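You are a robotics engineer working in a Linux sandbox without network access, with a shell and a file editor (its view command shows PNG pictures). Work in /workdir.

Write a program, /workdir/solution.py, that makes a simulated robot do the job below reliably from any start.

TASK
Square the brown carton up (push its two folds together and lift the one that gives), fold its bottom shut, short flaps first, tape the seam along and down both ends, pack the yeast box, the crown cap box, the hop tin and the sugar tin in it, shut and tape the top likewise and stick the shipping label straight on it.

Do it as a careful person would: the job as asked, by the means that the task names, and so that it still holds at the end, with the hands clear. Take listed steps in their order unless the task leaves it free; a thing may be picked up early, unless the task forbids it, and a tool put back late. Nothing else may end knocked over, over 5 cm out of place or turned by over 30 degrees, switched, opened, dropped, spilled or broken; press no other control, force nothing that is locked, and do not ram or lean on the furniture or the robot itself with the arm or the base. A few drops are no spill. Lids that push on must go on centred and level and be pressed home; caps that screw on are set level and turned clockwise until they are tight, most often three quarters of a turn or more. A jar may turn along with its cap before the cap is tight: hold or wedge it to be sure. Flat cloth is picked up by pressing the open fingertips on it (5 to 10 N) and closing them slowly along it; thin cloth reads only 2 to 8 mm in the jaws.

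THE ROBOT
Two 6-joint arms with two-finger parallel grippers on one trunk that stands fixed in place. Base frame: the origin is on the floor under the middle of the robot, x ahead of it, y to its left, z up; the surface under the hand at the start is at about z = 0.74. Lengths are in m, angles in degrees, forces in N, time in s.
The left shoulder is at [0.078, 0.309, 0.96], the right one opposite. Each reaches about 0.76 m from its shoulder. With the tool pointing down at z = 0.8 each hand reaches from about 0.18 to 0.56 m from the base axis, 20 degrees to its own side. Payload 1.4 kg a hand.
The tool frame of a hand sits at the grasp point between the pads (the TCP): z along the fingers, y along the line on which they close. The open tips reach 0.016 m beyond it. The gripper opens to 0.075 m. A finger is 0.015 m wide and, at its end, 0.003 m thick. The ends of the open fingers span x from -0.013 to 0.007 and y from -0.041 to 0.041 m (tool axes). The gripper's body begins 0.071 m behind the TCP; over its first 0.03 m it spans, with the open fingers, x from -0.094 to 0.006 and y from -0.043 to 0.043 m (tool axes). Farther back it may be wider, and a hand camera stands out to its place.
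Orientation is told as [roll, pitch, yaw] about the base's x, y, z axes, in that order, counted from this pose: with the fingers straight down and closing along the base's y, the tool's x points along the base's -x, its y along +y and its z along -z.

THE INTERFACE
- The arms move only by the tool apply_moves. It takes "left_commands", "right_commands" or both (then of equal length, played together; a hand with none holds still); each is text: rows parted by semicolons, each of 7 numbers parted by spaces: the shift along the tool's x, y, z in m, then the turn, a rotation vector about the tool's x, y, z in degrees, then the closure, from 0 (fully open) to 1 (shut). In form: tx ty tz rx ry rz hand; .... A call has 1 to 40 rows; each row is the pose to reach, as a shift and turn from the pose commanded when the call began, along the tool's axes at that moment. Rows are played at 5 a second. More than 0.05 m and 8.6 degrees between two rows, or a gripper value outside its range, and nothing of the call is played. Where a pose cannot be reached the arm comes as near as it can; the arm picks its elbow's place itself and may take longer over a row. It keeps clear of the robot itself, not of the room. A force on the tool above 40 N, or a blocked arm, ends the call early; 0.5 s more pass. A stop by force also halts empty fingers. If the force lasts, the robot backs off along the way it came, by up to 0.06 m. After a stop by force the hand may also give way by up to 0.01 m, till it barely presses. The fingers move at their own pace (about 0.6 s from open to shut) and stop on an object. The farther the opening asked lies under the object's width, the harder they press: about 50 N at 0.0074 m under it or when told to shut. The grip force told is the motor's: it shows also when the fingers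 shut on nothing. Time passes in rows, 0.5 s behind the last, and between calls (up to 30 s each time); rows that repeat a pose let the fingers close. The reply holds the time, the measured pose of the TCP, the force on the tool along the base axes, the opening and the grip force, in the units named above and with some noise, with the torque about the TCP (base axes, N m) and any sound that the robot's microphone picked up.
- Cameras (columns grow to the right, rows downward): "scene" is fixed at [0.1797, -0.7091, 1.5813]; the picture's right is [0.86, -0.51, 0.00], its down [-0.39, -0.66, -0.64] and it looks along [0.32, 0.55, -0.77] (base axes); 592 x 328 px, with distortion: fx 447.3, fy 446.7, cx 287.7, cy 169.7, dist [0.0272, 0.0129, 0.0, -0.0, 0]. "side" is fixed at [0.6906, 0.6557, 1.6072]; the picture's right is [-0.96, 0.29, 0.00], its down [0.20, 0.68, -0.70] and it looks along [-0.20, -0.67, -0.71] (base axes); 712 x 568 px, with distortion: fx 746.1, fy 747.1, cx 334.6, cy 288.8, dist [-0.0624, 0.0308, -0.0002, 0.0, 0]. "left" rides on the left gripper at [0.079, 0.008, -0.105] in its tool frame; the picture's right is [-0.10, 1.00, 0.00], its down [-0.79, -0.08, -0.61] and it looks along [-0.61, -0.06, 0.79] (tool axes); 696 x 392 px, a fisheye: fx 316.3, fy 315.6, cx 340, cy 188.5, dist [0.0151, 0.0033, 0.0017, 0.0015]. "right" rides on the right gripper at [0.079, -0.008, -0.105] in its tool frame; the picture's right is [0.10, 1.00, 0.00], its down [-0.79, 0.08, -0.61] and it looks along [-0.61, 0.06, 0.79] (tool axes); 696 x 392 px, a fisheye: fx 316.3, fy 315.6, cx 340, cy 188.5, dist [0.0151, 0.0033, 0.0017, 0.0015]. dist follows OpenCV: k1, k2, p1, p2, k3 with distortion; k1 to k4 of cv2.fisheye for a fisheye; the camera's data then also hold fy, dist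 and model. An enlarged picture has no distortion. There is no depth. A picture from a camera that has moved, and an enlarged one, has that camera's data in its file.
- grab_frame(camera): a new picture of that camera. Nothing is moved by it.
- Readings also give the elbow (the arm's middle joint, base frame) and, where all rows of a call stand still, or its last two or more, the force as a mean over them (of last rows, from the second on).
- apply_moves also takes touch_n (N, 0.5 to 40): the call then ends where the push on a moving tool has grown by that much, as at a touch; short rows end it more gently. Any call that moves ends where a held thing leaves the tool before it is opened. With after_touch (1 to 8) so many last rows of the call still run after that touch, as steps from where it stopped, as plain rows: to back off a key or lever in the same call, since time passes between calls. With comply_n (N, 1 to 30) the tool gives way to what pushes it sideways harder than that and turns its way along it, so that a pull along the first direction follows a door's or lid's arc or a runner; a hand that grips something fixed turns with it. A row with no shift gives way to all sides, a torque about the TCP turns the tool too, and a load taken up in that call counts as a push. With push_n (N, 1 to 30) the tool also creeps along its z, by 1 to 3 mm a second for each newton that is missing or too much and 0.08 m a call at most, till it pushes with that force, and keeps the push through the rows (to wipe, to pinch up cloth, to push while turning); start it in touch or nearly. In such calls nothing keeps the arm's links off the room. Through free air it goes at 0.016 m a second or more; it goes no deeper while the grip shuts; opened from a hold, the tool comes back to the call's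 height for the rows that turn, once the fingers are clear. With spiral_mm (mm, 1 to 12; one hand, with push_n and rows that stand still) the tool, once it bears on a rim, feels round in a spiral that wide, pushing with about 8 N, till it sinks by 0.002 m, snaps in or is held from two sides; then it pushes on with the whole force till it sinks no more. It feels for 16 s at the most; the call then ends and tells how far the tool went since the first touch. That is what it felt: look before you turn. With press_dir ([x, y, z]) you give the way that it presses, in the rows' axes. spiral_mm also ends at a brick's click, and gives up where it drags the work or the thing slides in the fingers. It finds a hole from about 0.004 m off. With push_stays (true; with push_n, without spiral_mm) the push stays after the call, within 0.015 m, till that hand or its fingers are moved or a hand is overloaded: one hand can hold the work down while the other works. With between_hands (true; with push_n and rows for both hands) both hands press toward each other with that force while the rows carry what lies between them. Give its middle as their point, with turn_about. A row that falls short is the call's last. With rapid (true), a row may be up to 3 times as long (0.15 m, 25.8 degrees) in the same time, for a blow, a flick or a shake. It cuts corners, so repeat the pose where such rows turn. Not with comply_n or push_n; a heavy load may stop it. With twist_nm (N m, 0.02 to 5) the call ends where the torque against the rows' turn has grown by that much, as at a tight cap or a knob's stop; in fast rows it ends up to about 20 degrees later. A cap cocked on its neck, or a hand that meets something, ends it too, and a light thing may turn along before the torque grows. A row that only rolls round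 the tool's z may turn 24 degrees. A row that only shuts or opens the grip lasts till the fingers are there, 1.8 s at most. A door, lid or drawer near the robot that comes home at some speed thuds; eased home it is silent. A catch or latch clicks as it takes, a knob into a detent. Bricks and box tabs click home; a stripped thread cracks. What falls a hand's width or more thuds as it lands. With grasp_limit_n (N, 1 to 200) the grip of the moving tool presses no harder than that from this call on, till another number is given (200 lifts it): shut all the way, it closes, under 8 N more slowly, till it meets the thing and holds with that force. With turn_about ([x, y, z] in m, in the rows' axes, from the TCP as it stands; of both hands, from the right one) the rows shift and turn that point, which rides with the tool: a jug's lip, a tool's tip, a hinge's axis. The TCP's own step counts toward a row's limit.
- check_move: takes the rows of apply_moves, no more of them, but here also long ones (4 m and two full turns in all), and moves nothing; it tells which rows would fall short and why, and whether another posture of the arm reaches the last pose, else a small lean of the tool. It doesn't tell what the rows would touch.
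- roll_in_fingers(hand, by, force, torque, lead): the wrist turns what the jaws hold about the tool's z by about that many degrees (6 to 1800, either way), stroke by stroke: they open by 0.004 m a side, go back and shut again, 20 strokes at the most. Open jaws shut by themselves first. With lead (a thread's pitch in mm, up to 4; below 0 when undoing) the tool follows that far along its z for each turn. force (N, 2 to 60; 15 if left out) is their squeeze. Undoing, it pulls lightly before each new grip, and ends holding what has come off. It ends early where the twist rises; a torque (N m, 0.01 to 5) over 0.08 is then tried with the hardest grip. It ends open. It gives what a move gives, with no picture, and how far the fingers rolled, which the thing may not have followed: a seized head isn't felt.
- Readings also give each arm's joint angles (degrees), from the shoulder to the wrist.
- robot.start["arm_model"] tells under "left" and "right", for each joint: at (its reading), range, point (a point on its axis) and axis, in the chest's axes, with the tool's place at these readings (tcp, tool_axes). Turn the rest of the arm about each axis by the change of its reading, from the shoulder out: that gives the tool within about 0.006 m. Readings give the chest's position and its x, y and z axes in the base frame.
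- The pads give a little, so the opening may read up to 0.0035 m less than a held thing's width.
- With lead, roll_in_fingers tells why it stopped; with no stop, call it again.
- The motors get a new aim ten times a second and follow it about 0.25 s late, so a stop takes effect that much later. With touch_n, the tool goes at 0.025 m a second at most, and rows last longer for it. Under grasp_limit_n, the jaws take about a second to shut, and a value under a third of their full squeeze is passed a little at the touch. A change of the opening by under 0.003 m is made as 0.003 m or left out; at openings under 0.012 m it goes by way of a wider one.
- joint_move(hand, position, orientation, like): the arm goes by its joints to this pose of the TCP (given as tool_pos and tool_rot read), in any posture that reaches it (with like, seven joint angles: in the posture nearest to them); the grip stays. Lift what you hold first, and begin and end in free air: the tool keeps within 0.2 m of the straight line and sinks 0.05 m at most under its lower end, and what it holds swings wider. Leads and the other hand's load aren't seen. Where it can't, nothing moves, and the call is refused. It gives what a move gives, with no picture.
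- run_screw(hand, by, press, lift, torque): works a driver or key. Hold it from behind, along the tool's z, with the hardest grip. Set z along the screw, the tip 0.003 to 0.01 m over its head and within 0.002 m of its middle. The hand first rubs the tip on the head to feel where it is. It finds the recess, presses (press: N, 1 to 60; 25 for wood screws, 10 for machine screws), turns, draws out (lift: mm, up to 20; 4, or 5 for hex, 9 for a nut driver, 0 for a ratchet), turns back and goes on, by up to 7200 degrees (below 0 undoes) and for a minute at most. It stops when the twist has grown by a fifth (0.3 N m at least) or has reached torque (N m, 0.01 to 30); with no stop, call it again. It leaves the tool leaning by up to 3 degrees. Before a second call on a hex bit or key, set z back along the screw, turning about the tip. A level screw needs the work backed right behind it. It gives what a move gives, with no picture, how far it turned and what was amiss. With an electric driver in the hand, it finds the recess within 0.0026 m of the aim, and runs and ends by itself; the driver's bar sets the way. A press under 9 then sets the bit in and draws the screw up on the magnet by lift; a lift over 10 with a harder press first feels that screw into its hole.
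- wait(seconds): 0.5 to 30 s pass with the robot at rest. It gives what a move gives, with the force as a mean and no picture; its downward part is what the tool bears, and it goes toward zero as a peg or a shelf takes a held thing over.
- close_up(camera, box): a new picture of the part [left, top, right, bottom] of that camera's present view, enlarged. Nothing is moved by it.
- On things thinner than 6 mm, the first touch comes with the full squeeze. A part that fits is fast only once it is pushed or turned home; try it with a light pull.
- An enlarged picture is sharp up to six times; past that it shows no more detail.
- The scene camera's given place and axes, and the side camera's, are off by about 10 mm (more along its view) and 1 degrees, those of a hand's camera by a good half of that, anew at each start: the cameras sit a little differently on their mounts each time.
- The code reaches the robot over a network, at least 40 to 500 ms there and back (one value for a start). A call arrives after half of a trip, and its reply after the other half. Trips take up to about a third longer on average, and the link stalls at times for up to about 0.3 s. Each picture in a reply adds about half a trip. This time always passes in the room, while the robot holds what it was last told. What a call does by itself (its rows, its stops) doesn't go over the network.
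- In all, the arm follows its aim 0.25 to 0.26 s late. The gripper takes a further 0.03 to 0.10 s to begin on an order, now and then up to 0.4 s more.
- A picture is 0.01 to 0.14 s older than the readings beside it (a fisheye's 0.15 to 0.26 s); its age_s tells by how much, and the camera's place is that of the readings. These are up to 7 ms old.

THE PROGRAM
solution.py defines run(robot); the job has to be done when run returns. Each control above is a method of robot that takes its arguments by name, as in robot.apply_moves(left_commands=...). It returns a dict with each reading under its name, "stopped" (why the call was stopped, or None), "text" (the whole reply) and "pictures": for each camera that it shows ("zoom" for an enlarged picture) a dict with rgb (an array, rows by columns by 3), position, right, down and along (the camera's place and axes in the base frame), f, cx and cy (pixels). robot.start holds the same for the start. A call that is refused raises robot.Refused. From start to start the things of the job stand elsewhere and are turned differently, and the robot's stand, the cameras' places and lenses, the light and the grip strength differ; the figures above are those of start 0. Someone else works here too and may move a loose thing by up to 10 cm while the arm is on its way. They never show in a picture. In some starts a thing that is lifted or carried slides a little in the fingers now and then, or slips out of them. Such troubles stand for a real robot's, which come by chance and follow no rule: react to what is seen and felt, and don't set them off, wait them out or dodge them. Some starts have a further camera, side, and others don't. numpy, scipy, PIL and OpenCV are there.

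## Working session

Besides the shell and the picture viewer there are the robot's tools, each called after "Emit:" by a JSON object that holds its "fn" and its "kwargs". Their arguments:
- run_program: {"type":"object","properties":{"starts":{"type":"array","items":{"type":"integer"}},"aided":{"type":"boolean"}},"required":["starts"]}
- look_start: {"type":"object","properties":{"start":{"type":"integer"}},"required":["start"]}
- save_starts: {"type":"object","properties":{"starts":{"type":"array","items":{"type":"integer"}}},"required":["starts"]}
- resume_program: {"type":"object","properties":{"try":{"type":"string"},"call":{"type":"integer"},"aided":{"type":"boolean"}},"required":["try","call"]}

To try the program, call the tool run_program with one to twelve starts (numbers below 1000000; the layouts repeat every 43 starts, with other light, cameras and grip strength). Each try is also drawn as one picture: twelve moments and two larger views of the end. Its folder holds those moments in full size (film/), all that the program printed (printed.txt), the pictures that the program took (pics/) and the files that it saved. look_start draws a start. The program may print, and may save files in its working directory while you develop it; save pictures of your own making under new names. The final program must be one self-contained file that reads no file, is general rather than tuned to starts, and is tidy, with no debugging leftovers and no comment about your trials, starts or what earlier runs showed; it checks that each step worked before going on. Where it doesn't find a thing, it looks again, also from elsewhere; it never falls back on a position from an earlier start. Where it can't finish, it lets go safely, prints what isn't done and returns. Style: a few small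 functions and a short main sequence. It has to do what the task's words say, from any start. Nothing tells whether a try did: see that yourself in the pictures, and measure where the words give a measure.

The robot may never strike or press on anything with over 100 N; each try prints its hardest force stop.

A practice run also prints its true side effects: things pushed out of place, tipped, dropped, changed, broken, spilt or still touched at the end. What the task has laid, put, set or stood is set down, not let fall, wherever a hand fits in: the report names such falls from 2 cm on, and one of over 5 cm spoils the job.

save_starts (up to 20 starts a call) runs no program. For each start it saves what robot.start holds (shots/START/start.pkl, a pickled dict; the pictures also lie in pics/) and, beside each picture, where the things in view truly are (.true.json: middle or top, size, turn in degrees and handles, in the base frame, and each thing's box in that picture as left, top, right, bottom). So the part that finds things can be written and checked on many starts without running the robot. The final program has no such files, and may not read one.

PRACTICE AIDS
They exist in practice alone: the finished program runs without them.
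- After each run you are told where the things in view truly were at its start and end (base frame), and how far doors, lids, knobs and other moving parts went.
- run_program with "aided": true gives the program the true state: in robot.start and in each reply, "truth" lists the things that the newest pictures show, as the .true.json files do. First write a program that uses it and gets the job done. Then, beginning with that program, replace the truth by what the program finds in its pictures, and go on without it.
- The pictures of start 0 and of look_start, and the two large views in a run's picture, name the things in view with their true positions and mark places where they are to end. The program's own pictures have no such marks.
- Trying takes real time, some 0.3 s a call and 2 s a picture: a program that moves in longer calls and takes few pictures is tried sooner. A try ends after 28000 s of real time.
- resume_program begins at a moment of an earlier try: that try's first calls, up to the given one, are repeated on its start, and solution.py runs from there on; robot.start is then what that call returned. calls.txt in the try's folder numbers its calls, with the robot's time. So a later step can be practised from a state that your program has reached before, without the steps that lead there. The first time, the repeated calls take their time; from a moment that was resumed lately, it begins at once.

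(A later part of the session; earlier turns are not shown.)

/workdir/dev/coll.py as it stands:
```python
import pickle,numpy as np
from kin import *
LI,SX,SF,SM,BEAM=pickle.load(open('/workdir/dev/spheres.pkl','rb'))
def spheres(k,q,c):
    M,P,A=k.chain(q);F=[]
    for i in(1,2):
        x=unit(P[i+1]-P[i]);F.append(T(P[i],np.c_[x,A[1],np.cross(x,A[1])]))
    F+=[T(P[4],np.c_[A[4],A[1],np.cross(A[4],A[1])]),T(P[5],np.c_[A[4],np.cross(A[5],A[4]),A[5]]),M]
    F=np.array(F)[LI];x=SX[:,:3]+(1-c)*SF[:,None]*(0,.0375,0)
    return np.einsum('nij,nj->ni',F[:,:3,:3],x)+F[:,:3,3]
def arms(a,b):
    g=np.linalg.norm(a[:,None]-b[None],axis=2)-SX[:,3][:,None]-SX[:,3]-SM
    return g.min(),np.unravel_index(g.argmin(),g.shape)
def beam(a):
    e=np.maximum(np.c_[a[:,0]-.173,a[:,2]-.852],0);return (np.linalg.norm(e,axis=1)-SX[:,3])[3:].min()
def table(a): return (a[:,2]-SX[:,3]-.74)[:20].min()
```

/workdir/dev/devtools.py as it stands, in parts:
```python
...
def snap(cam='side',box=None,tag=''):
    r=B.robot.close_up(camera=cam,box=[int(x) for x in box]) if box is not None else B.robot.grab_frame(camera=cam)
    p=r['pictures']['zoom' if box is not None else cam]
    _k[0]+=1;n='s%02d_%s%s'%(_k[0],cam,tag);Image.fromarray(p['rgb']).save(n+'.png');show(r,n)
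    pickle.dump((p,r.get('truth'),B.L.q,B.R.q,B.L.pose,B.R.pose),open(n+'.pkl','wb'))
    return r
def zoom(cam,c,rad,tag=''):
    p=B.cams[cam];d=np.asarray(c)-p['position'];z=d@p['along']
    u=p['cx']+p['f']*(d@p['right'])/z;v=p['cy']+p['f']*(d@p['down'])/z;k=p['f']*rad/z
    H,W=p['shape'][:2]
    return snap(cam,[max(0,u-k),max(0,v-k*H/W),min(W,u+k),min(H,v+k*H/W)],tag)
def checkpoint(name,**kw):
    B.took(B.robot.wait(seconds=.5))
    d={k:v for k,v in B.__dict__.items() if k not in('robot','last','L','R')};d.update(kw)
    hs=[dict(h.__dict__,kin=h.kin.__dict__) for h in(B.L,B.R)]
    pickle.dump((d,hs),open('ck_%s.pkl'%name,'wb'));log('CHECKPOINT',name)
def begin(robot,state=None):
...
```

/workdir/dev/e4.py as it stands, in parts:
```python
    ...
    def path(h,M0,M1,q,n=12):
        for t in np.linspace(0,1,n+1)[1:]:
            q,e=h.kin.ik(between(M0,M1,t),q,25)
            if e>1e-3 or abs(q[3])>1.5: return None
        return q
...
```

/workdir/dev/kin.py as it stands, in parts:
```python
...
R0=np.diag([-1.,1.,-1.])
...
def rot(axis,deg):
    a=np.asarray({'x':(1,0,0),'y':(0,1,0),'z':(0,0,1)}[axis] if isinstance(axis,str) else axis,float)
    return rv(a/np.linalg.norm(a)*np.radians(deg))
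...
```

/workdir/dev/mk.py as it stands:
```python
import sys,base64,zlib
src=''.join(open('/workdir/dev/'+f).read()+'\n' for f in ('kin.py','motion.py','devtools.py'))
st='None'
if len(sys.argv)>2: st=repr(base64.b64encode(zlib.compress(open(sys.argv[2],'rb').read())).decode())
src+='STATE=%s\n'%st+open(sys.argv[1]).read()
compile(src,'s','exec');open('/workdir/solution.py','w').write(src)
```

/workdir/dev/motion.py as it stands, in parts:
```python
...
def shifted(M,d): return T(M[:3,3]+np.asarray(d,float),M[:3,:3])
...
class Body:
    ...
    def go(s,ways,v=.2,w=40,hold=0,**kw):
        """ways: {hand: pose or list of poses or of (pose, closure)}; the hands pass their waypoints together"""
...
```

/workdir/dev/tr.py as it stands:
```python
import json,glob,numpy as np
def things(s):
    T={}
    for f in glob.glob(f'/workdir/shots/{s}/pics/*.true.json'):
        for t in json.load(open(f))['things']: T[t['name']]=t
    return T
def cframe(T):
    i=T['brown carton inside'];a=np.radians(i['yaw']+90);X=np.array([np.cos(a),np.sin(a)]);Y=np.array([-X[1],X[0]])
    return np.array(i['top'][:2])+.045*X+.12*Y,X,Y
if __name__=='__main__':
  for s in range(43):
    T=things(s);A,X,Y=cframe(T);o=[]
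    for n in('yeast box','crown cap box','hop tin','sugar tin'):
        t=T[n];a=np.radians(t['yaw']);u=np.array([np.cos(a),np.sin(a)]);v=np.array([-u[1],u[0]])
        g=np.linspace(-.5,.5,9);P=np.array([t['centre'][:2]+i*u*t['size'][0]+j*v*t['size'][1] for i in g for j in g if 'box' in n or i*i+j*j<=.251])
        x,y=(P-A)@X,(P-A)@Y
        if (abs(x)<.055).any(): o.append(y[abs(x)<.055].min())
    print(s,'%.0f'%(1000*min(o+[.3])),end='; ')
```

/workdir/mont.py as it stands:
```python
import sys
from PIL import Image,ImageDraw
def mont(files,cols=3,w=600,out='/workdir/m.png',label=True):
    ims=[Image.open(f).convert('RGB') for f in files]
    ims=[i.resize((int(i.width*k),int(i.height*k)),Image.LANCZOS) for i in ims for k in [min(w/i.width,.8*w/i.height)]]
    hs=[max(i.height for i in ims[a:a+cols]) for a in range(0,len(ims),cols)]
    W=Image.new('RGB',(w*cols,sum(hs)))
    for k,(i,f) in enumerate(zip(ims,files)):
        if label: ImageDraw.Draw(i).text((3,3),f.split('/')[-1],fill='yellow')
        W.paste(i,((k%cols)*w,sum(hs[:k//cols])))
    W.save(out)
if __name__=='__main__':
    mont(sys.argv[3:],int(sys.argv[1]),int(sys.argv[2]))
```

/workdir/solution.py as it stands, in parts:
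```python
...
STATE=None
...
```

View /workdir/m.png

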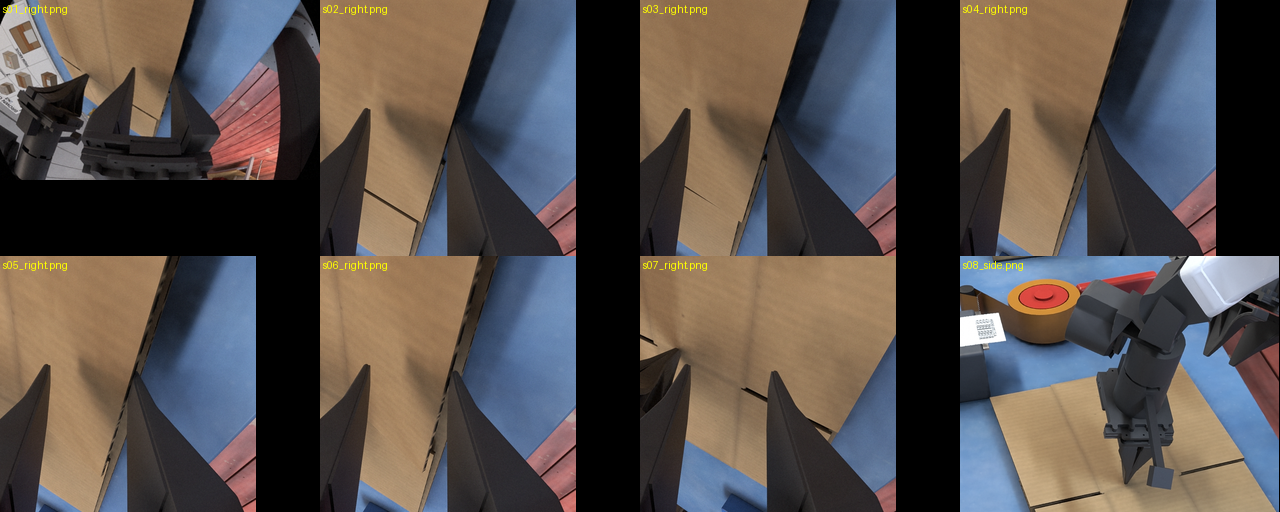

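```bash
cd /workdir/dev; cat e1.py e2.py; for r in 009 010 011 013 014; do echo == $r; grep -E "play" ../runs/$r*/log.txt | cut -c1-230 | tail -3; done
```

```text
def run(robot):
    B=begin(robot,STATE);L,R=B.L,B.R
    x=.38;yl=.145;yr=-.265
    RL=frame((0,0,-1),(-1,0,0));RR=frame((0,0,-1),(1,0,0))
    def tip(p,R): return T(np.array(p)-R@(.007,0,.016),R)
    B.go({L:tip((x,yl+.02,.85),RL),R:tip((x,yr-.02,.85),RR)})
    ML=rot('x',-12)@RL;MR=rot('x',8)@RR
    B.go({L:tip((x,yl+.02,.745),ML),R:tip((x,yr-.02,.745),MR)})
    GL=tip((x,yl-.002,.738),ML);GR=tip((x,yr+.002,.738),MR)
    B.go({L:GL,R:GR},v=.05,hold=1)
    def sq(f,zl,zr):
        d=unit((0,.41,zl-zr))*f;k=f*.0004
        return {L:loaded(L,shifted(GL,(0,-k,zl)),-d),R:loaded(R,shifted(GR,(0,k,zr)),d)}
    B.go(sq(6,0,0),v=.1)
    B.go(sq(6,0,.035),v=.1)
    checkpoint('a')
    B.go(sq(22,0,.035),v=.1)
    for i in range(14):
        B.took(robot.wait(seconds=4));log(L.pose[:3,3],R.pose[:3,3],L.force,R.force)
        t=truth(zoom('side',(x,-.06,.8),.3))
        if max(t[n]['now'] for n in t if 'left wall' in n or 'right wall' in n)>25: checkpoint('b');break
def run(robot):
    B=begin(robot,STATE);L,R=B.L,B.R
    RR=rot('x',12)@frame((0,0,-1),(-1,0,0))
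    B.go({R:T((.33,-.29,.9),RR)})
    B.go({R:T((.33,-.29,.77),RR)},hold=2)
    hzoom(R,(.33,-.265,.75),.04)
    B.go({R:T((.33,-.29,.9),RR)})
    B.go({R:T((.50,-.48,.86),rot('y',-10)@R0)},hold=2)
    hzoom(R,(.52,-.48,.77),.08)
    B.go({R:T((.535,-.42,.83),rot('y',-10)@frame((0,0,-1),(1,0,0)))},hold=2)
    hzoom(R,(.53,-.48,.77),.07)
== 009
[11 20s] play 5  l [0.38  0.145 0.76 ] err [-11.  81. -36.] 19.5deg F [-2.3 19.8  0.4] gap 0.075 q [ 19  33 117  30  90 106] r [ 0.378 -0.263  0.757] err [ 25. -59. -20.] 14.8deg F [ -0.2 -20.1   2.6] gap 0.075 q [-11  37 119  28 
[13 22s] play 5  l [0.38  0.144 0.761] err [-10.  97. -45.] 23.9deg F [ 2.4 21.9 -0.5] gap 0.075 q [ 19  33 117  30  90 107] r [ 0.378 -0.262  0.758] err [ 30. -70. -26.] 17.9deg F [ -1.4 -23.9   4.1] gap 0.075 q [-11  37 119  28 
[15 23s] play 4  l [0.38  0.143 0.761] err [ -9. 110. -53.] 27.5deg F [ 2.9 24.3 -1.4] gap 0.075 q [ 20  33 117  30  90 107] r [ 0.378 -0.261  0.758] err [ 35. -77. -30.] 20.9deg F [  2.3 -28.2   2.7] gap 0.075 q [-11  37 120  28 
== 010
[5 7s] play 4  r [ 0.332 -0.29   0.897] err [ 2.  0. -4.] 0.3deg F [-1.5 -1.2 -3.7] gap 0.075 q [  4   3 120  57  78 -86]
[6 10s] play 14  r [ 0.5   -0.479  0.862] err [-1.  0.  1.] 0.8deg F [-3.9  1.9 -0.3] gap 0.075 q [-22  50  59  61  86 -22]
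[9 14s] play 14  r [ 0.533 -0.421  0.827] err [-2. -2. -4.] 0.6deg F [ 6.2 -2.7 -0.4] gap 0.075 q [-20  50  70  52  86  70]
== 011
[43 53s] play 5  l [0.369 0.08  0.833] err [-1.  1. -3.] 0.7deg F [ 0.7  0.1 -2.4] gap 0.0751 q [ 13  30 122  20  49  98] r [ 0.353 -0.199  0.822] err [-2. -2. -3.] 0.4deg F [-0.8 -0.3 -1.6] gap 0.0751 q [ -8  34 119  42  50  75]
[45 55s] play 4  l [0.38  0.135 0.803] err [ 1. -2.  1.] 0.4deg F [-0.2 -0.6  2.4] gap 0.0751 q [  8  30 122  24  61  97] r [ 0.372 -0.255  0.799] err [-2.  0.  0.] 0.6deg F [-0.2  0.6  0.2] gap 0.0751 q [-13  34 117  39  62  74]
[46 56s] play 3  l [0.379 0.136 0.765] err [ 0. -2.  4.] 0.3deg F [-2.1 -0.7  3.3] gap 0.0751 q [  8  37 123  16  61  97] r [ 0.375 -0.256  0.763] err [ 1. -1.  4.] 0.5deg F [-2.   0.4  3.2] gap 0.0748 q [-14  40 118  31  62  74]
== 013
[4 7s] play 2  l [0.38  0.149 0.756] err [-3. 19. -7.] 4.6deg F [-0.5  6.   3. ] gap 0.0748 q [ 13  34 121  22  78 103] r [ 0.381 -0.273  0.757] err [  5. -25.  -2.] 5.2deg F [-1.8 -8.4  1.8] gap 0.0748 q [ -7  32 121  27  82  84]
[5 8s] play 2  l [0.38  0.148 0.755] err [-4. 20. -8.] 5.0deg F [-1.8  6.8  2. ] gap 0.0748 q [ 13  34 121  22  78 103] r [ 0.379 -0.273  0.784] err [  4. -24.  -8.] 5.5deg F [ 2.8 -7.8 -3.1] gap 0.0751 q [ -7  28 121  33  82  84]
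[7 11s] play 4  l [0.382 0.144 0.757] err [ -4.  79. -43.] 20.1deg F [-6.7 20.7  1.6] gap 0.0751 q [ 13  34 121  22  78 103] r [ 0.38  -0.268  0.785] err [ 19. -77. -25.] 19.0deg F [  0.8 -21.6   0.2] gap 0.0751 q [ -6  27 120  33
== 014
[12 48s] play 5  r [ 0.399 -0.161  0.819] err [-2. -1. -3.] 0.4deg F [-0.8  0.2 -0.9] gap 0.075 q [ 38  19 138 -10 114 -59]
[14 50s] play 6  r [ 0.417 -0.161  0.839] err [-2. -1. -3.] 0.4deg F [-0.2 -0.7 -1.3] gap 0.075 q [ 36  17 134  -5 113 -60]
[16 52s] play 6  r [ 0.338 -0.16   0.805] err [-1.  0. -2.] 0.6deg F [ 0.5  0.1 -0.4] gap 0.075 q [ 47  15 148 -13 118 -51]
```

```bash
cd /workdir
ls runs/010_start8/*.png runs/00[4-6]*/*.png | head -40; python3 - <<'E'
import sys;sys.path.insert(0,'dev')
from tr import *
T=things(8)
for n in T:
    if 'gun' in n or 'label' in n or n=='brown carton' or 'inside' in n or n=='hop tin': print(T[n])
E
```

```text
runs/004_start3/film.png
runs/004_start3/z0.png
runs/004_start3/z1.png
runs/004_start3/z2.png
runs/005_start15/c0.png
runs/005_start15/c1.png
runs/005_start15/c2.png
runs/005_start15/d0.png
runs/005_start15/d1.png
runs/005_start15/film.png
runs/005_start15/z0.png
runs/005_start15/z1.png
runs/005_start27/c0.png
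runs/005_start27/c1.png
runs/005_start27/c2.png
runs/005_start27/d0.png
runs/005_start27/d1.png
runs/005_start27/film.png
runs/005_start27/z0.png
runs/005_start27/z1.png
runs/005_start29/c0.png
runs/005_start29/c1.png
runs/005_start29/c2.png
runs/005_start29/d0.png
runs/005_start29/d1.png
runs/005_start29/film.png
runs/005_start29/z0.png
runs/005_start29/z1.png
runs/006_start8/film.png
runs/010_start8/film.png
runs/010_start8/s01_right.png
runs/010_start8/s02_rightz.png
runs/010_start8/s03_right.png
runs/010_start8/s04_rightz.png
runs/010_start8/s05_right.png
runs/010_start8/s06_rightz.png
{'name': 'brown carton', 'centre': [0.38, 0.025, 0.742], 'size': [0.24, 0.101, 0.004], 'yaw': -90.0, 'tilt': 0, 'foot_top_z': [0.74, 0.743], 'box': [137, 60, 296, 152]}
{'name': 'brown carton inside', 'top': [0.335, 0.025, 0.828], 'size': [0.228, 0.158], 'yaw': -90.0}
{'name': 'hop tin', 'centre': [0.586, 0.04, 0.76], 'size': [0.054, 0.054, 0.04], 'yaw': -139.0, 'tilt': 0, 'foot_top_z': [0.74, 0.78]}
{'name': 'shipping label', 'centre': [0.565, -0.33, 0.815], 'size': [0.076, 0.114, 0.0], 'yaw': -90.0, 'tilt': 0, 'foot_top_z': [0.814, 0.816], 'box': [28, 234, 84, 284]}
{'name': 'red tape gun', 'centre': [0.399, -0.448, 0.769], 'size': [0.307, 0.125, 0.058], 'yaw': 5.0, 'tilt': 0, 'foot_top_z': [0.74, 0.798], 'handles': [[0.307, -0.473, 0.769]], 'box': [-29, 112, 36, 250]}
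```

```bash
cd /workdir; python3 mont.py 2 760 runs/010_start8/s03_right.png runs/010_start8/s04_rightz.png runs/010_start8/s05_right.png runs/010_start8/s06_rightz.png
```

```text
(no output)
```

View /workdir/m.png

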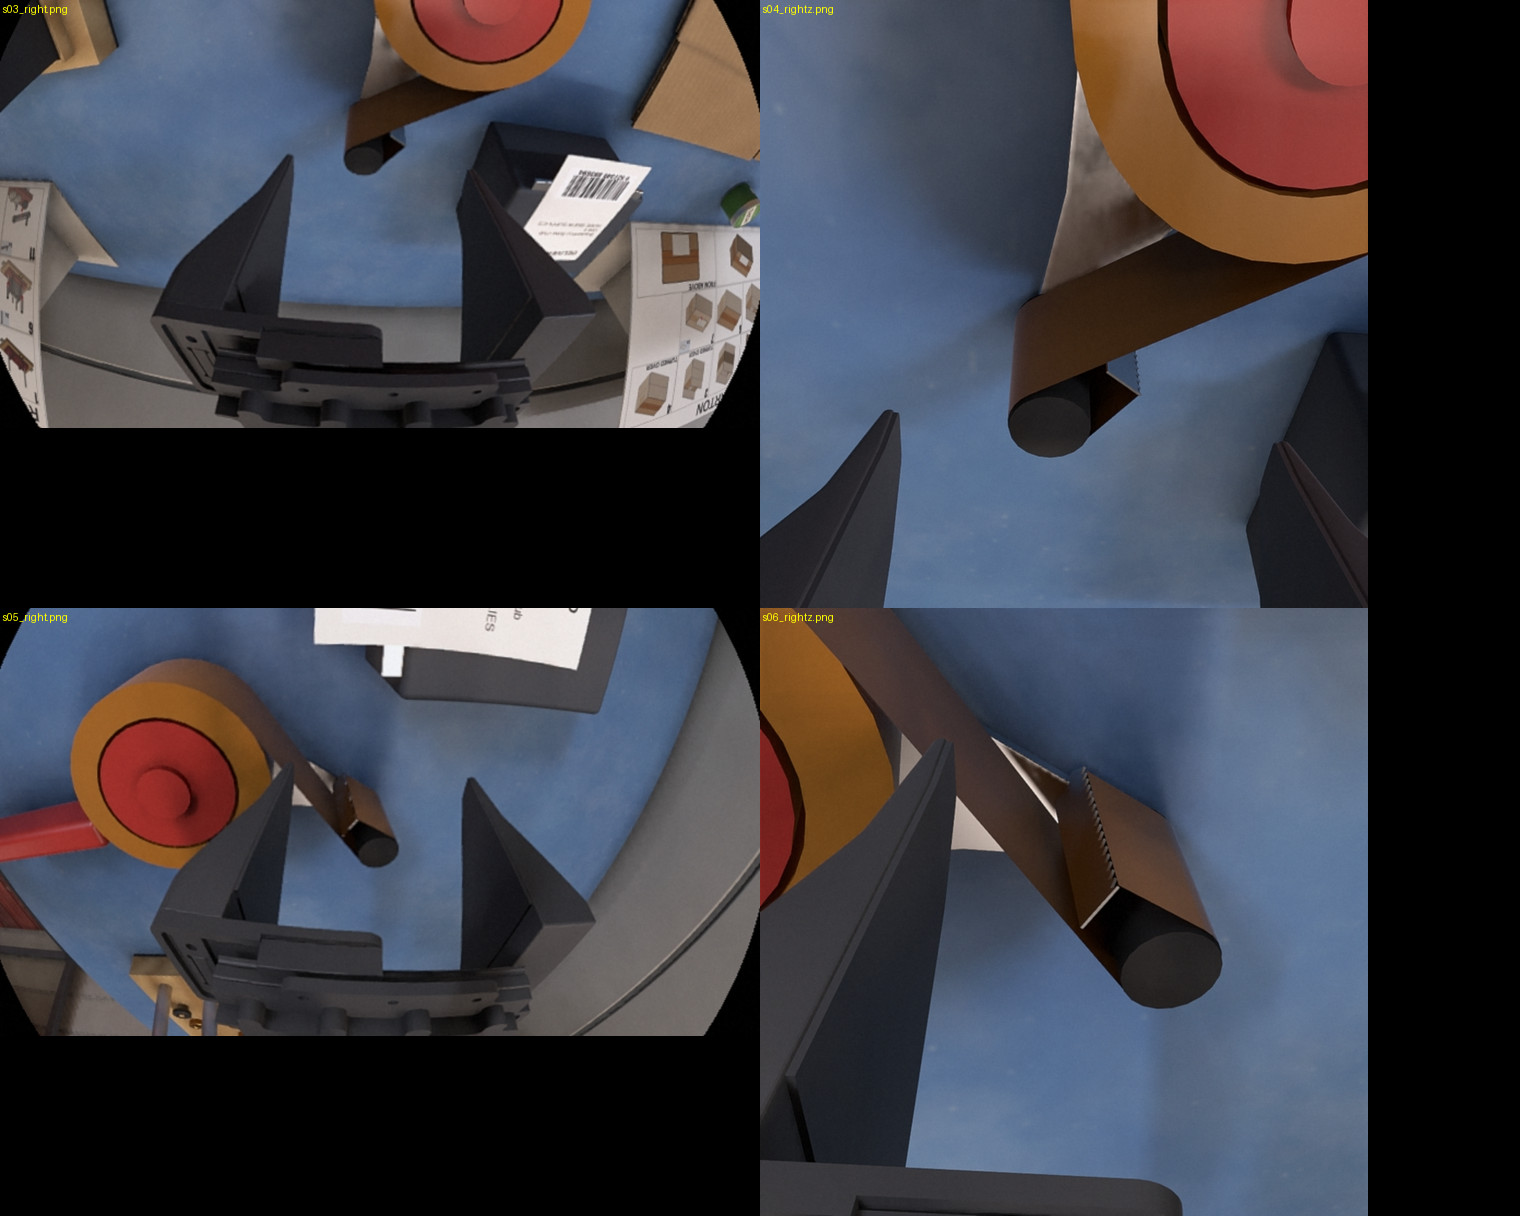

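```bash
cd /workdir/dev; cat > rect.py <<'E'
import cv2,pickle,numpy as np
def proj(p,X):
    d=X-p['position'];x,y,z=d@p['right'],d@p['down'],d@p['along'];k=p.get('dist',[0]*5)
    if p.get('model')=='fisheye':
        r=np.hypot(x,y)+1e-12;t=np.arctan2(r,z);s=t*(1+k[0]*t**2+k[1]*t**4+k[2]*t**6+k[3]*t**8)/r
    else:
        r2=(x*x+y*y)/z**2;s=(1+k[0]*r2+k[1]*r2**2)/z
    return np.stack([p['cx']+p['f']*s*x,p['cy']+p.get('fy',p['f'])*s*y],-1)
def ortho(p,o,U,V,ur,vr,res=.0005,grid=.02):
    u=np.arange(*ur,res);v=np.arange(vr[1],vr[0],-res)
    X=np.array(o)+u[None,:,None]*np.array(U)+v[:,None,None]*np.array(V)
    m=proj(p,X).astype(np.float32);im=cv2.remap(p['rgb'],m[...,0],m[...,1],cv2.INTER_CUBIC)[...,::-1].copy()
    if grid:
        for a in np.arange(np.ceil(ur[0]/grid),ur[1]/grid):
            for b in np.arange(np.ceil(vr[0]/grid),vr[1]/grid):
                c=(int((a*grid-ur[0])/res),int((vr[1]-b*grid)/res));cv2.circle(im,c,3 if a%5==0 and b%5==0 else 1,(0,255,0),-1)
    return im
E
python3 - <<'E'
from rect import *
a=np.radians(5);U=(np.cos(a),np.sin(a),0);V=(-np.sin(a),np.cos(a),0)
st=pickle.load(open('../shots/8/start.pkl','rb'))
ps=[pickle.load(open('../runs/010_start8/s0%d_right.pkl'%i,'rb'))[0] for i in(3,5)]+[st['pictures']['right'],st['pictures']['side']]
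ims=[ortho(p,(.399,-.448,z),U,V,(-.17,.17),(-.08,.08)) for p,z in zip(ps,(.795,.795,.785,.795))]
cv2.imwrite('/workdir/m.png',np.vstack([np.hstack(ims[:2]),np.hstack(ims[2:])]))
E
```

```text
(no output)
```

View /workdir/m.png

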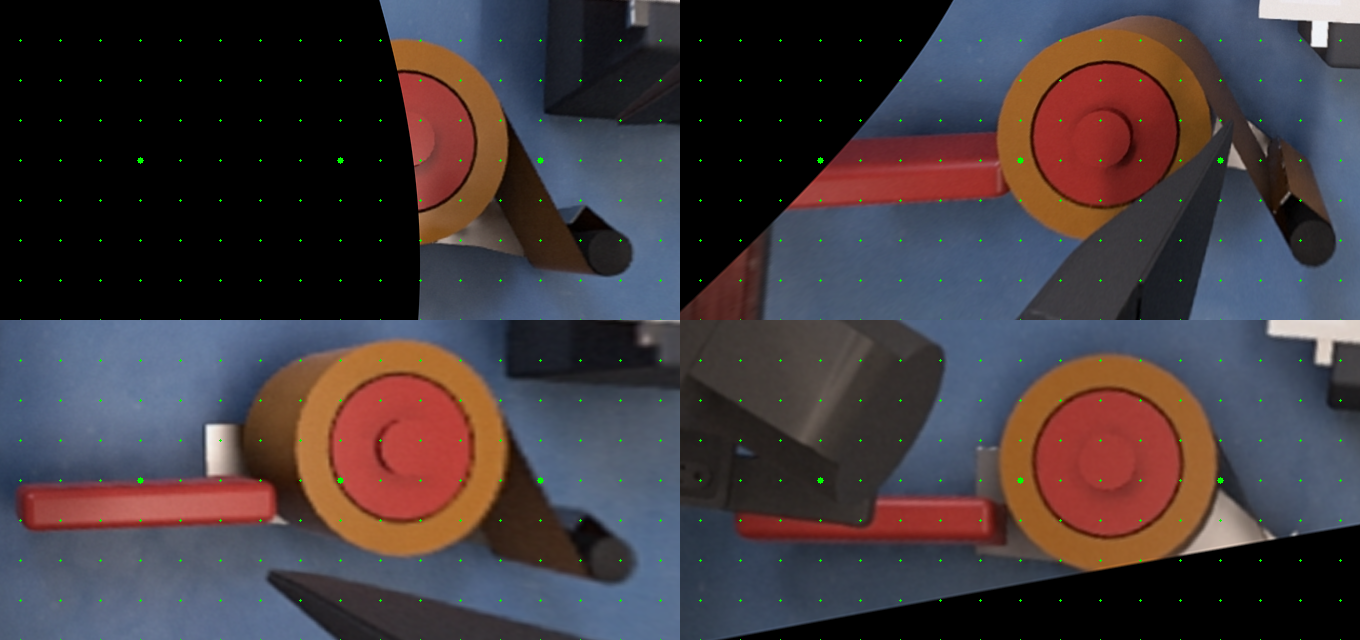

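```bash
cd /workdir/dev; cat > e5.py <<'E'
def gun(p,phi,psi=0):
    c,s=np.cos(np.radians(phi)),np.sin(np.radians(phi))
    return T(p,rot('z',psi)@np.array([(0,-c,-s),(0,-s,c),(-1,0,0)]).T)
GRIP=T((-.2,.029,-.004),rot('y',-35)@R0)
def run(robot):
    B=begin(robot,STATE);L,R=B.L,B.R;SHOW.append('red tape gun')
    G0=T((.399,-.448,.769),rot('z',5))@T((.141,-.046,0),np.eye(3));H=G0@GRIP
    B.go({R:[(shifted(H,(0,0,.1)),.2),(shifted(H,(0,0,.03)),.2)]})
    B.go({R:H},v=.08,hold=1);snap('right')
    B.go({R:(None,1)},hold=3)
    B.go({R:shifted(H,(0,0,.12))},v=.08,hold=3);snap('right');snap('side')
    checkpoint('a')
    B.go({R:[gun((.45,-.36,.88),50,50)@GRIP,gun((.45,-.22,.82),65,0)@GRIP]},hold=2);snap('right');zoom('side',(.42,-.18,.85),.25)
    checkpoint('b')
E
python3 mk.py e5.py; python3 dry.py 8; cut -c1-150 /tmp/dry/log.txt | grep play
```

```text
call 9 right SHORT 0.2251588743398422 23 25 [ 32.  -8. 138.   3. 130. 118.] [ 0.454 -0.162  1.014]
dry ok: 12 calls, 14 s
[1 2s] play 7  r [ 0.342 -0.47   0.795] err [-1.  0. -1.] 0.0deg F [0 0 0] gap 0.06 q [-38  15 139  -1  67 -38] 
[2 3s] play 3  r [ 0.342 -0.47   0.765] err [-1. -1. -1.] 0.0deg F [0 0 0] gap 0.06 q [-38  21 140  -9  67 -38] 
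[4 5s] play 4  r [ 0.342 -0.47   0.765] err [-1. -1. -1.] 0.0deg F [0 0 0] gap 0.0 q [-38  21 140  -9  67 -38] 
[5 8s] play 11  r [ 0.342 -0.47   0.885] err [-1. -1. -1.] 0.0deg F [0 0 0] gap 0.0 q [-38   1 129  23  67 -38] 
[9 14s] play 25  r [ 0.43  -0.157  0.972] err [-25.   4. -42.] 63.0deg F [0 0 0] gap 0.0 q [ 32  -8 138   3 130 118] 
```

```bash
cd /workdir; ls; ls dev; ls runs | tail -30; cat dev/kin.py dev/motion.py
```

```text
dev
last.sh
m.png
mont.py
pics
runs
shots
solution.py
start0
summ.py
coll.py
devtools.py
dry.py
e1.py
e2.py
e3.py
e4.py
e5.py
fit2.py
fitcoll.py
kin.py
lay.py
mk.py
motion.py
rect.py
spheres.pkl
t0.py
tr.py
ws.py
004_start3
005_start15
005_start27
005_start29
006_start8
007_start8
008_start8
009_start8
010_start8
011_start38
012_start5
013_start38
014_start5
015_start5
016_start5
017_start5
018_start5
019_start5
020_start5
021_start5
022_start5
023_start12
import numpy as np
from scipy.spatial.transform import Rotation as Rot
R0=np.diag([-1.,1.,-1.])
def rv(v): return Rot.from_rotvec(np.asarray(v,float)).as_matrix()
def rot(axis,deg):
    a=np.asarray({'x':(1,0,0),'y':(0,1,0),'z':(0,0,1)}[axis] if isinstance(axis,str) else axis,float)
    return rv(a/np.linalg.norm(a)*np.radians(deg))
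def logr(R): return Rot.from_matrix(R).as_rotvec()
def rpy(r): return Rot.from_euler('xyz',r,degrees=True).as_matrix()@R0
def to_rpy(R):
    import warnings
    with warnings.catch_warnings():
        warnings.simplefilter('ignore')
        return Rot.from_matrix(R@R0).as_euler('xyz',degrees=True)
def T(p,R):
    M=np.eye(4);M[:3,:3]=R;M[:3,3]=p;return M
def unit(v):
    v=np.asarray(v,float);return v/np.linalg.norm(v)
def frame(z,y):
    z=unit(z);y=np.asarray(y,float);y=unit(y-z*(y@z));return np.c_[np.cross(y,z),y,z]
J=[0,1,3,4,5,6]
def skew(a): return np.array([[0,-a[2],a[1]],[a[2],0,-a[0]],[-a[1],a[0],0]])
class Kin:
    def __init__(s,start,hand):
        m=start['arm_model'][hand];c=np.array(start['chest position'])
        s.q0=np.radians(m['at'])[J];s.lim=np.radians(m['range'])[J]
        s.pt=np.array(m['point'])[J]+c;s.ax=np.array([unit(m['axis'][j]) for j in J])
        u,_,v=np.linalg.svd(np.array(m['tool_axes']).T)
        s.T0=T(np.array(m['tcp'])+c,u@v)
        s.K=[skew(a) for a in s.ax];s.K2=[k@k for k in s.K]
    def chain(s,q):
        R=np.eye(3);t=np.zeros(3);P=[];A=[]
        for i in range(6):
            P.append(R@s.pt[i]+t);A.append(R@s.ax[i])
            d=q[i]-s.q0[i];Ri=np.eye(3)+np.sin(d)*s.K[i]+(1-np.cos(d))*s.K2[i]
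            t=t+R@(s.pt[i]-Ri@s.pt[i]);R=R@Ri
        return T(R@s.T0[:3,3]+t,R@s.T0[:3,:3]),np.array(P),np.array(A)
    def fk(s,q): return s.chain(q)[0]
    def ik(s,M,q=None,it=40):
        q=s.q0.copy() if q is None else np.array(q,float)
        for _ in range(it):
            F,P,A=s.chain(q)
            e=np.r_[M[:3,3]-F[:3,3],.2*logr(M[:3,:3]@F[:3,:3].T)]
            if e@e<1e-9:break
            Jm=np.r_[np.cross(A,F[:3,3]-P).T,.2*A.T]
            d=Jm.T@np.linalg.solve(Jm@Jm.T+1e-4*np.eye(6),e)
            q=np.clip(q+d*min(1,.5/np.abs(d).max()),s.lim[:,0],s.lim[:,1])
        return q,np.linalg.norm(e)
import re
def between(A,B,t):
    return T(A[:3,3]+t*(B[:3,3]-A[:3,3]),A[:3,:3]@rv(t*logr(A[:3,:3].T@B[:3,:3])))
def apart(A,B):
    return np.linalg.norm(A[:3,3]-B[:3,3]),np.degrees(np.linalg.norm(logr(A[:3,:3].T@B[:3,:3])))
def shifted(M,d): return T(M[:3,3]+np.asarray(d,float),M[:3,:3])
class Hand:
    def __init__(s,start,name):
        s.name=name;s.kin=Kin(start,name);s.read(start);s.cmd=s.pose.copy();s.shut=0.
    def read(s,r):
        n=s.name
        s.pose=T(r[n+'_tool_pos'],rpy(r[n+'_tool_rot']));s.q=np.radians(r[n+'_joint angles'])[J]
        s.force=np.array(r.get(n+'_mean force',r[n+'_contact_force']));s.gap=r[n+'_finger_gap'];s.torque=np.array(r[n+'_ft_torque'])
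class Body:
    def __init__(s,robot):
        s.robot=robot;s.L=Hand(robot.start,'left');s.R=Hand(robot.start,'right');s.t=0
    def took(s,r):
        s.L.read(r);s.R.read(r);s.t=r['time_s'];s.last=r;return r
    def play(s,tracks,**kw):
        """tracks: {hand: [(pose, closure), ...]} one entry a row"""
        n=max(len(t) for t in tracks.values())
        tracks={h:t+[t[-1]]*(n-len(t)) for h,t in tracks.items()}
        for a in range(0,n,40):
            args={}
            for h,t in tracks.items():
                inv=np.linalg.inv(h.cmd);rows=[]
                for M,c in t[a:a+40]:
                    D=inv@M;rows.append(' '.join('%.5f'%v for v in (*D[:3,3],*np.degrees(logr(D[:3,:3])),c)))
                args[h.name+'_commands']=';'.join(rows)
            r=s.took(s.robot.apply_moves(**args,**kw))
            m=re.search(r'stopped in row (\d+)',r['text'])
            for h,t in tracks.items():
                part=t[a:a+40]
                if 'is now the measured one' in r['text'] or h.name+' hand out of reach' in r['text']: h.cmd=h.pose.copy();h.shut=part[int(m.group(1))-1 if m else -1][1]
                elif r['stopped'] and m:
                    line=[h.cmd]+[M for M,_ in part[:int(m.group(1))]]
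                    c=[between(A,B,u) for A,B in list(zip(line,line[1:]))[-4:] for u in np.linspace(0,1,11)]
                    h.cmd=min(c,key=lambda M:np.dot(apart(M,h.pose),(1,.003)));h.shut=part[int(m.group(1))-1][1]
                else: h.cmd,h.shut=part[-1]
            log('play',n,kw or '',*[x for h in tracks for x in (h.name[0],h.pose[:3,3],'err',(h.pose[:3,3]-h.cmd[:3,3])*1000//1,'%.1fdeg'%apart(h.pose,h.cmd)[1],'F',h.force.round(1),'gap',h.gap,'q',np.degrees(h.q).round().astype(int))],*extra(r))
            if r['stopped']: return r['stopped']
    def go(s,ways,v=.2,w=40,hold=0,**kw):
        """ways: {hand: pose or list of poses or of (pose, closure)}; the hands pass their waypoints together"""
        ways={h:[p if isinstance(p,tuple) else (p,None) for p in (ps if isinstance(ps,list) else [ps])] for h,ps in ways.items()}
        n=max(len(p) for p in ways.values())
        at={h:(h.cmd,h.shut) for h in ways};tracks={h:[] for h in ways}
        for i in range(n):
            to={}
            for h,p in ways.items():
                M,c=p[min(i,len(p)-1)];to[h]=(at[h][0] if M is None else M,at[h][1] if c is None else c)
            k=max(1,*[int(np.ceil(max(np.divide(apart(at[h][0],to[h][0]),(min(v,.24)/5,min(w,42)/5)))-1e-6)) for h in ways])
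            for h in ways: tracks[h]+=[(between(at[h][0],to[h][0],(j+1)/k),to[h][1]) for j in range(k)]
            at=to
        for h in ways: tracks[h]+=[at[h]]*hold
        return s.play(tracks,**kw)
    def jump(s,h,M,like=None):
        kw={} if like is None else {'like':[float(x) for x in np.insert(np.degrees(like),2,0)]}
        s.took(s.robot.joint_move(hand=h.name,position=[float(x) for x in M[:3,3]],orientation=[float(x) for x in to_rpy(M[:3,:3])],**kw));h.cmd=M.copy()
        log('jump',h.name,h.pose[:3,3],np.degrees(h.q).round())
KP=np.array([80,80,80,12,12,12.])
def loaded(h,G,F,at=(0,0,.012)):
    """the pose to command so that the hand stands at G while it pushes with F at the tool point `at`"""
    q,_=h.kin.ik(G,h.q);M,P,A=h.kin.chain(q)
    return h.kin.fk(q+np.cross(A,M[:3,3]+M[:3,:3]@at-P)@np.asarray(F,float)/KP)
```

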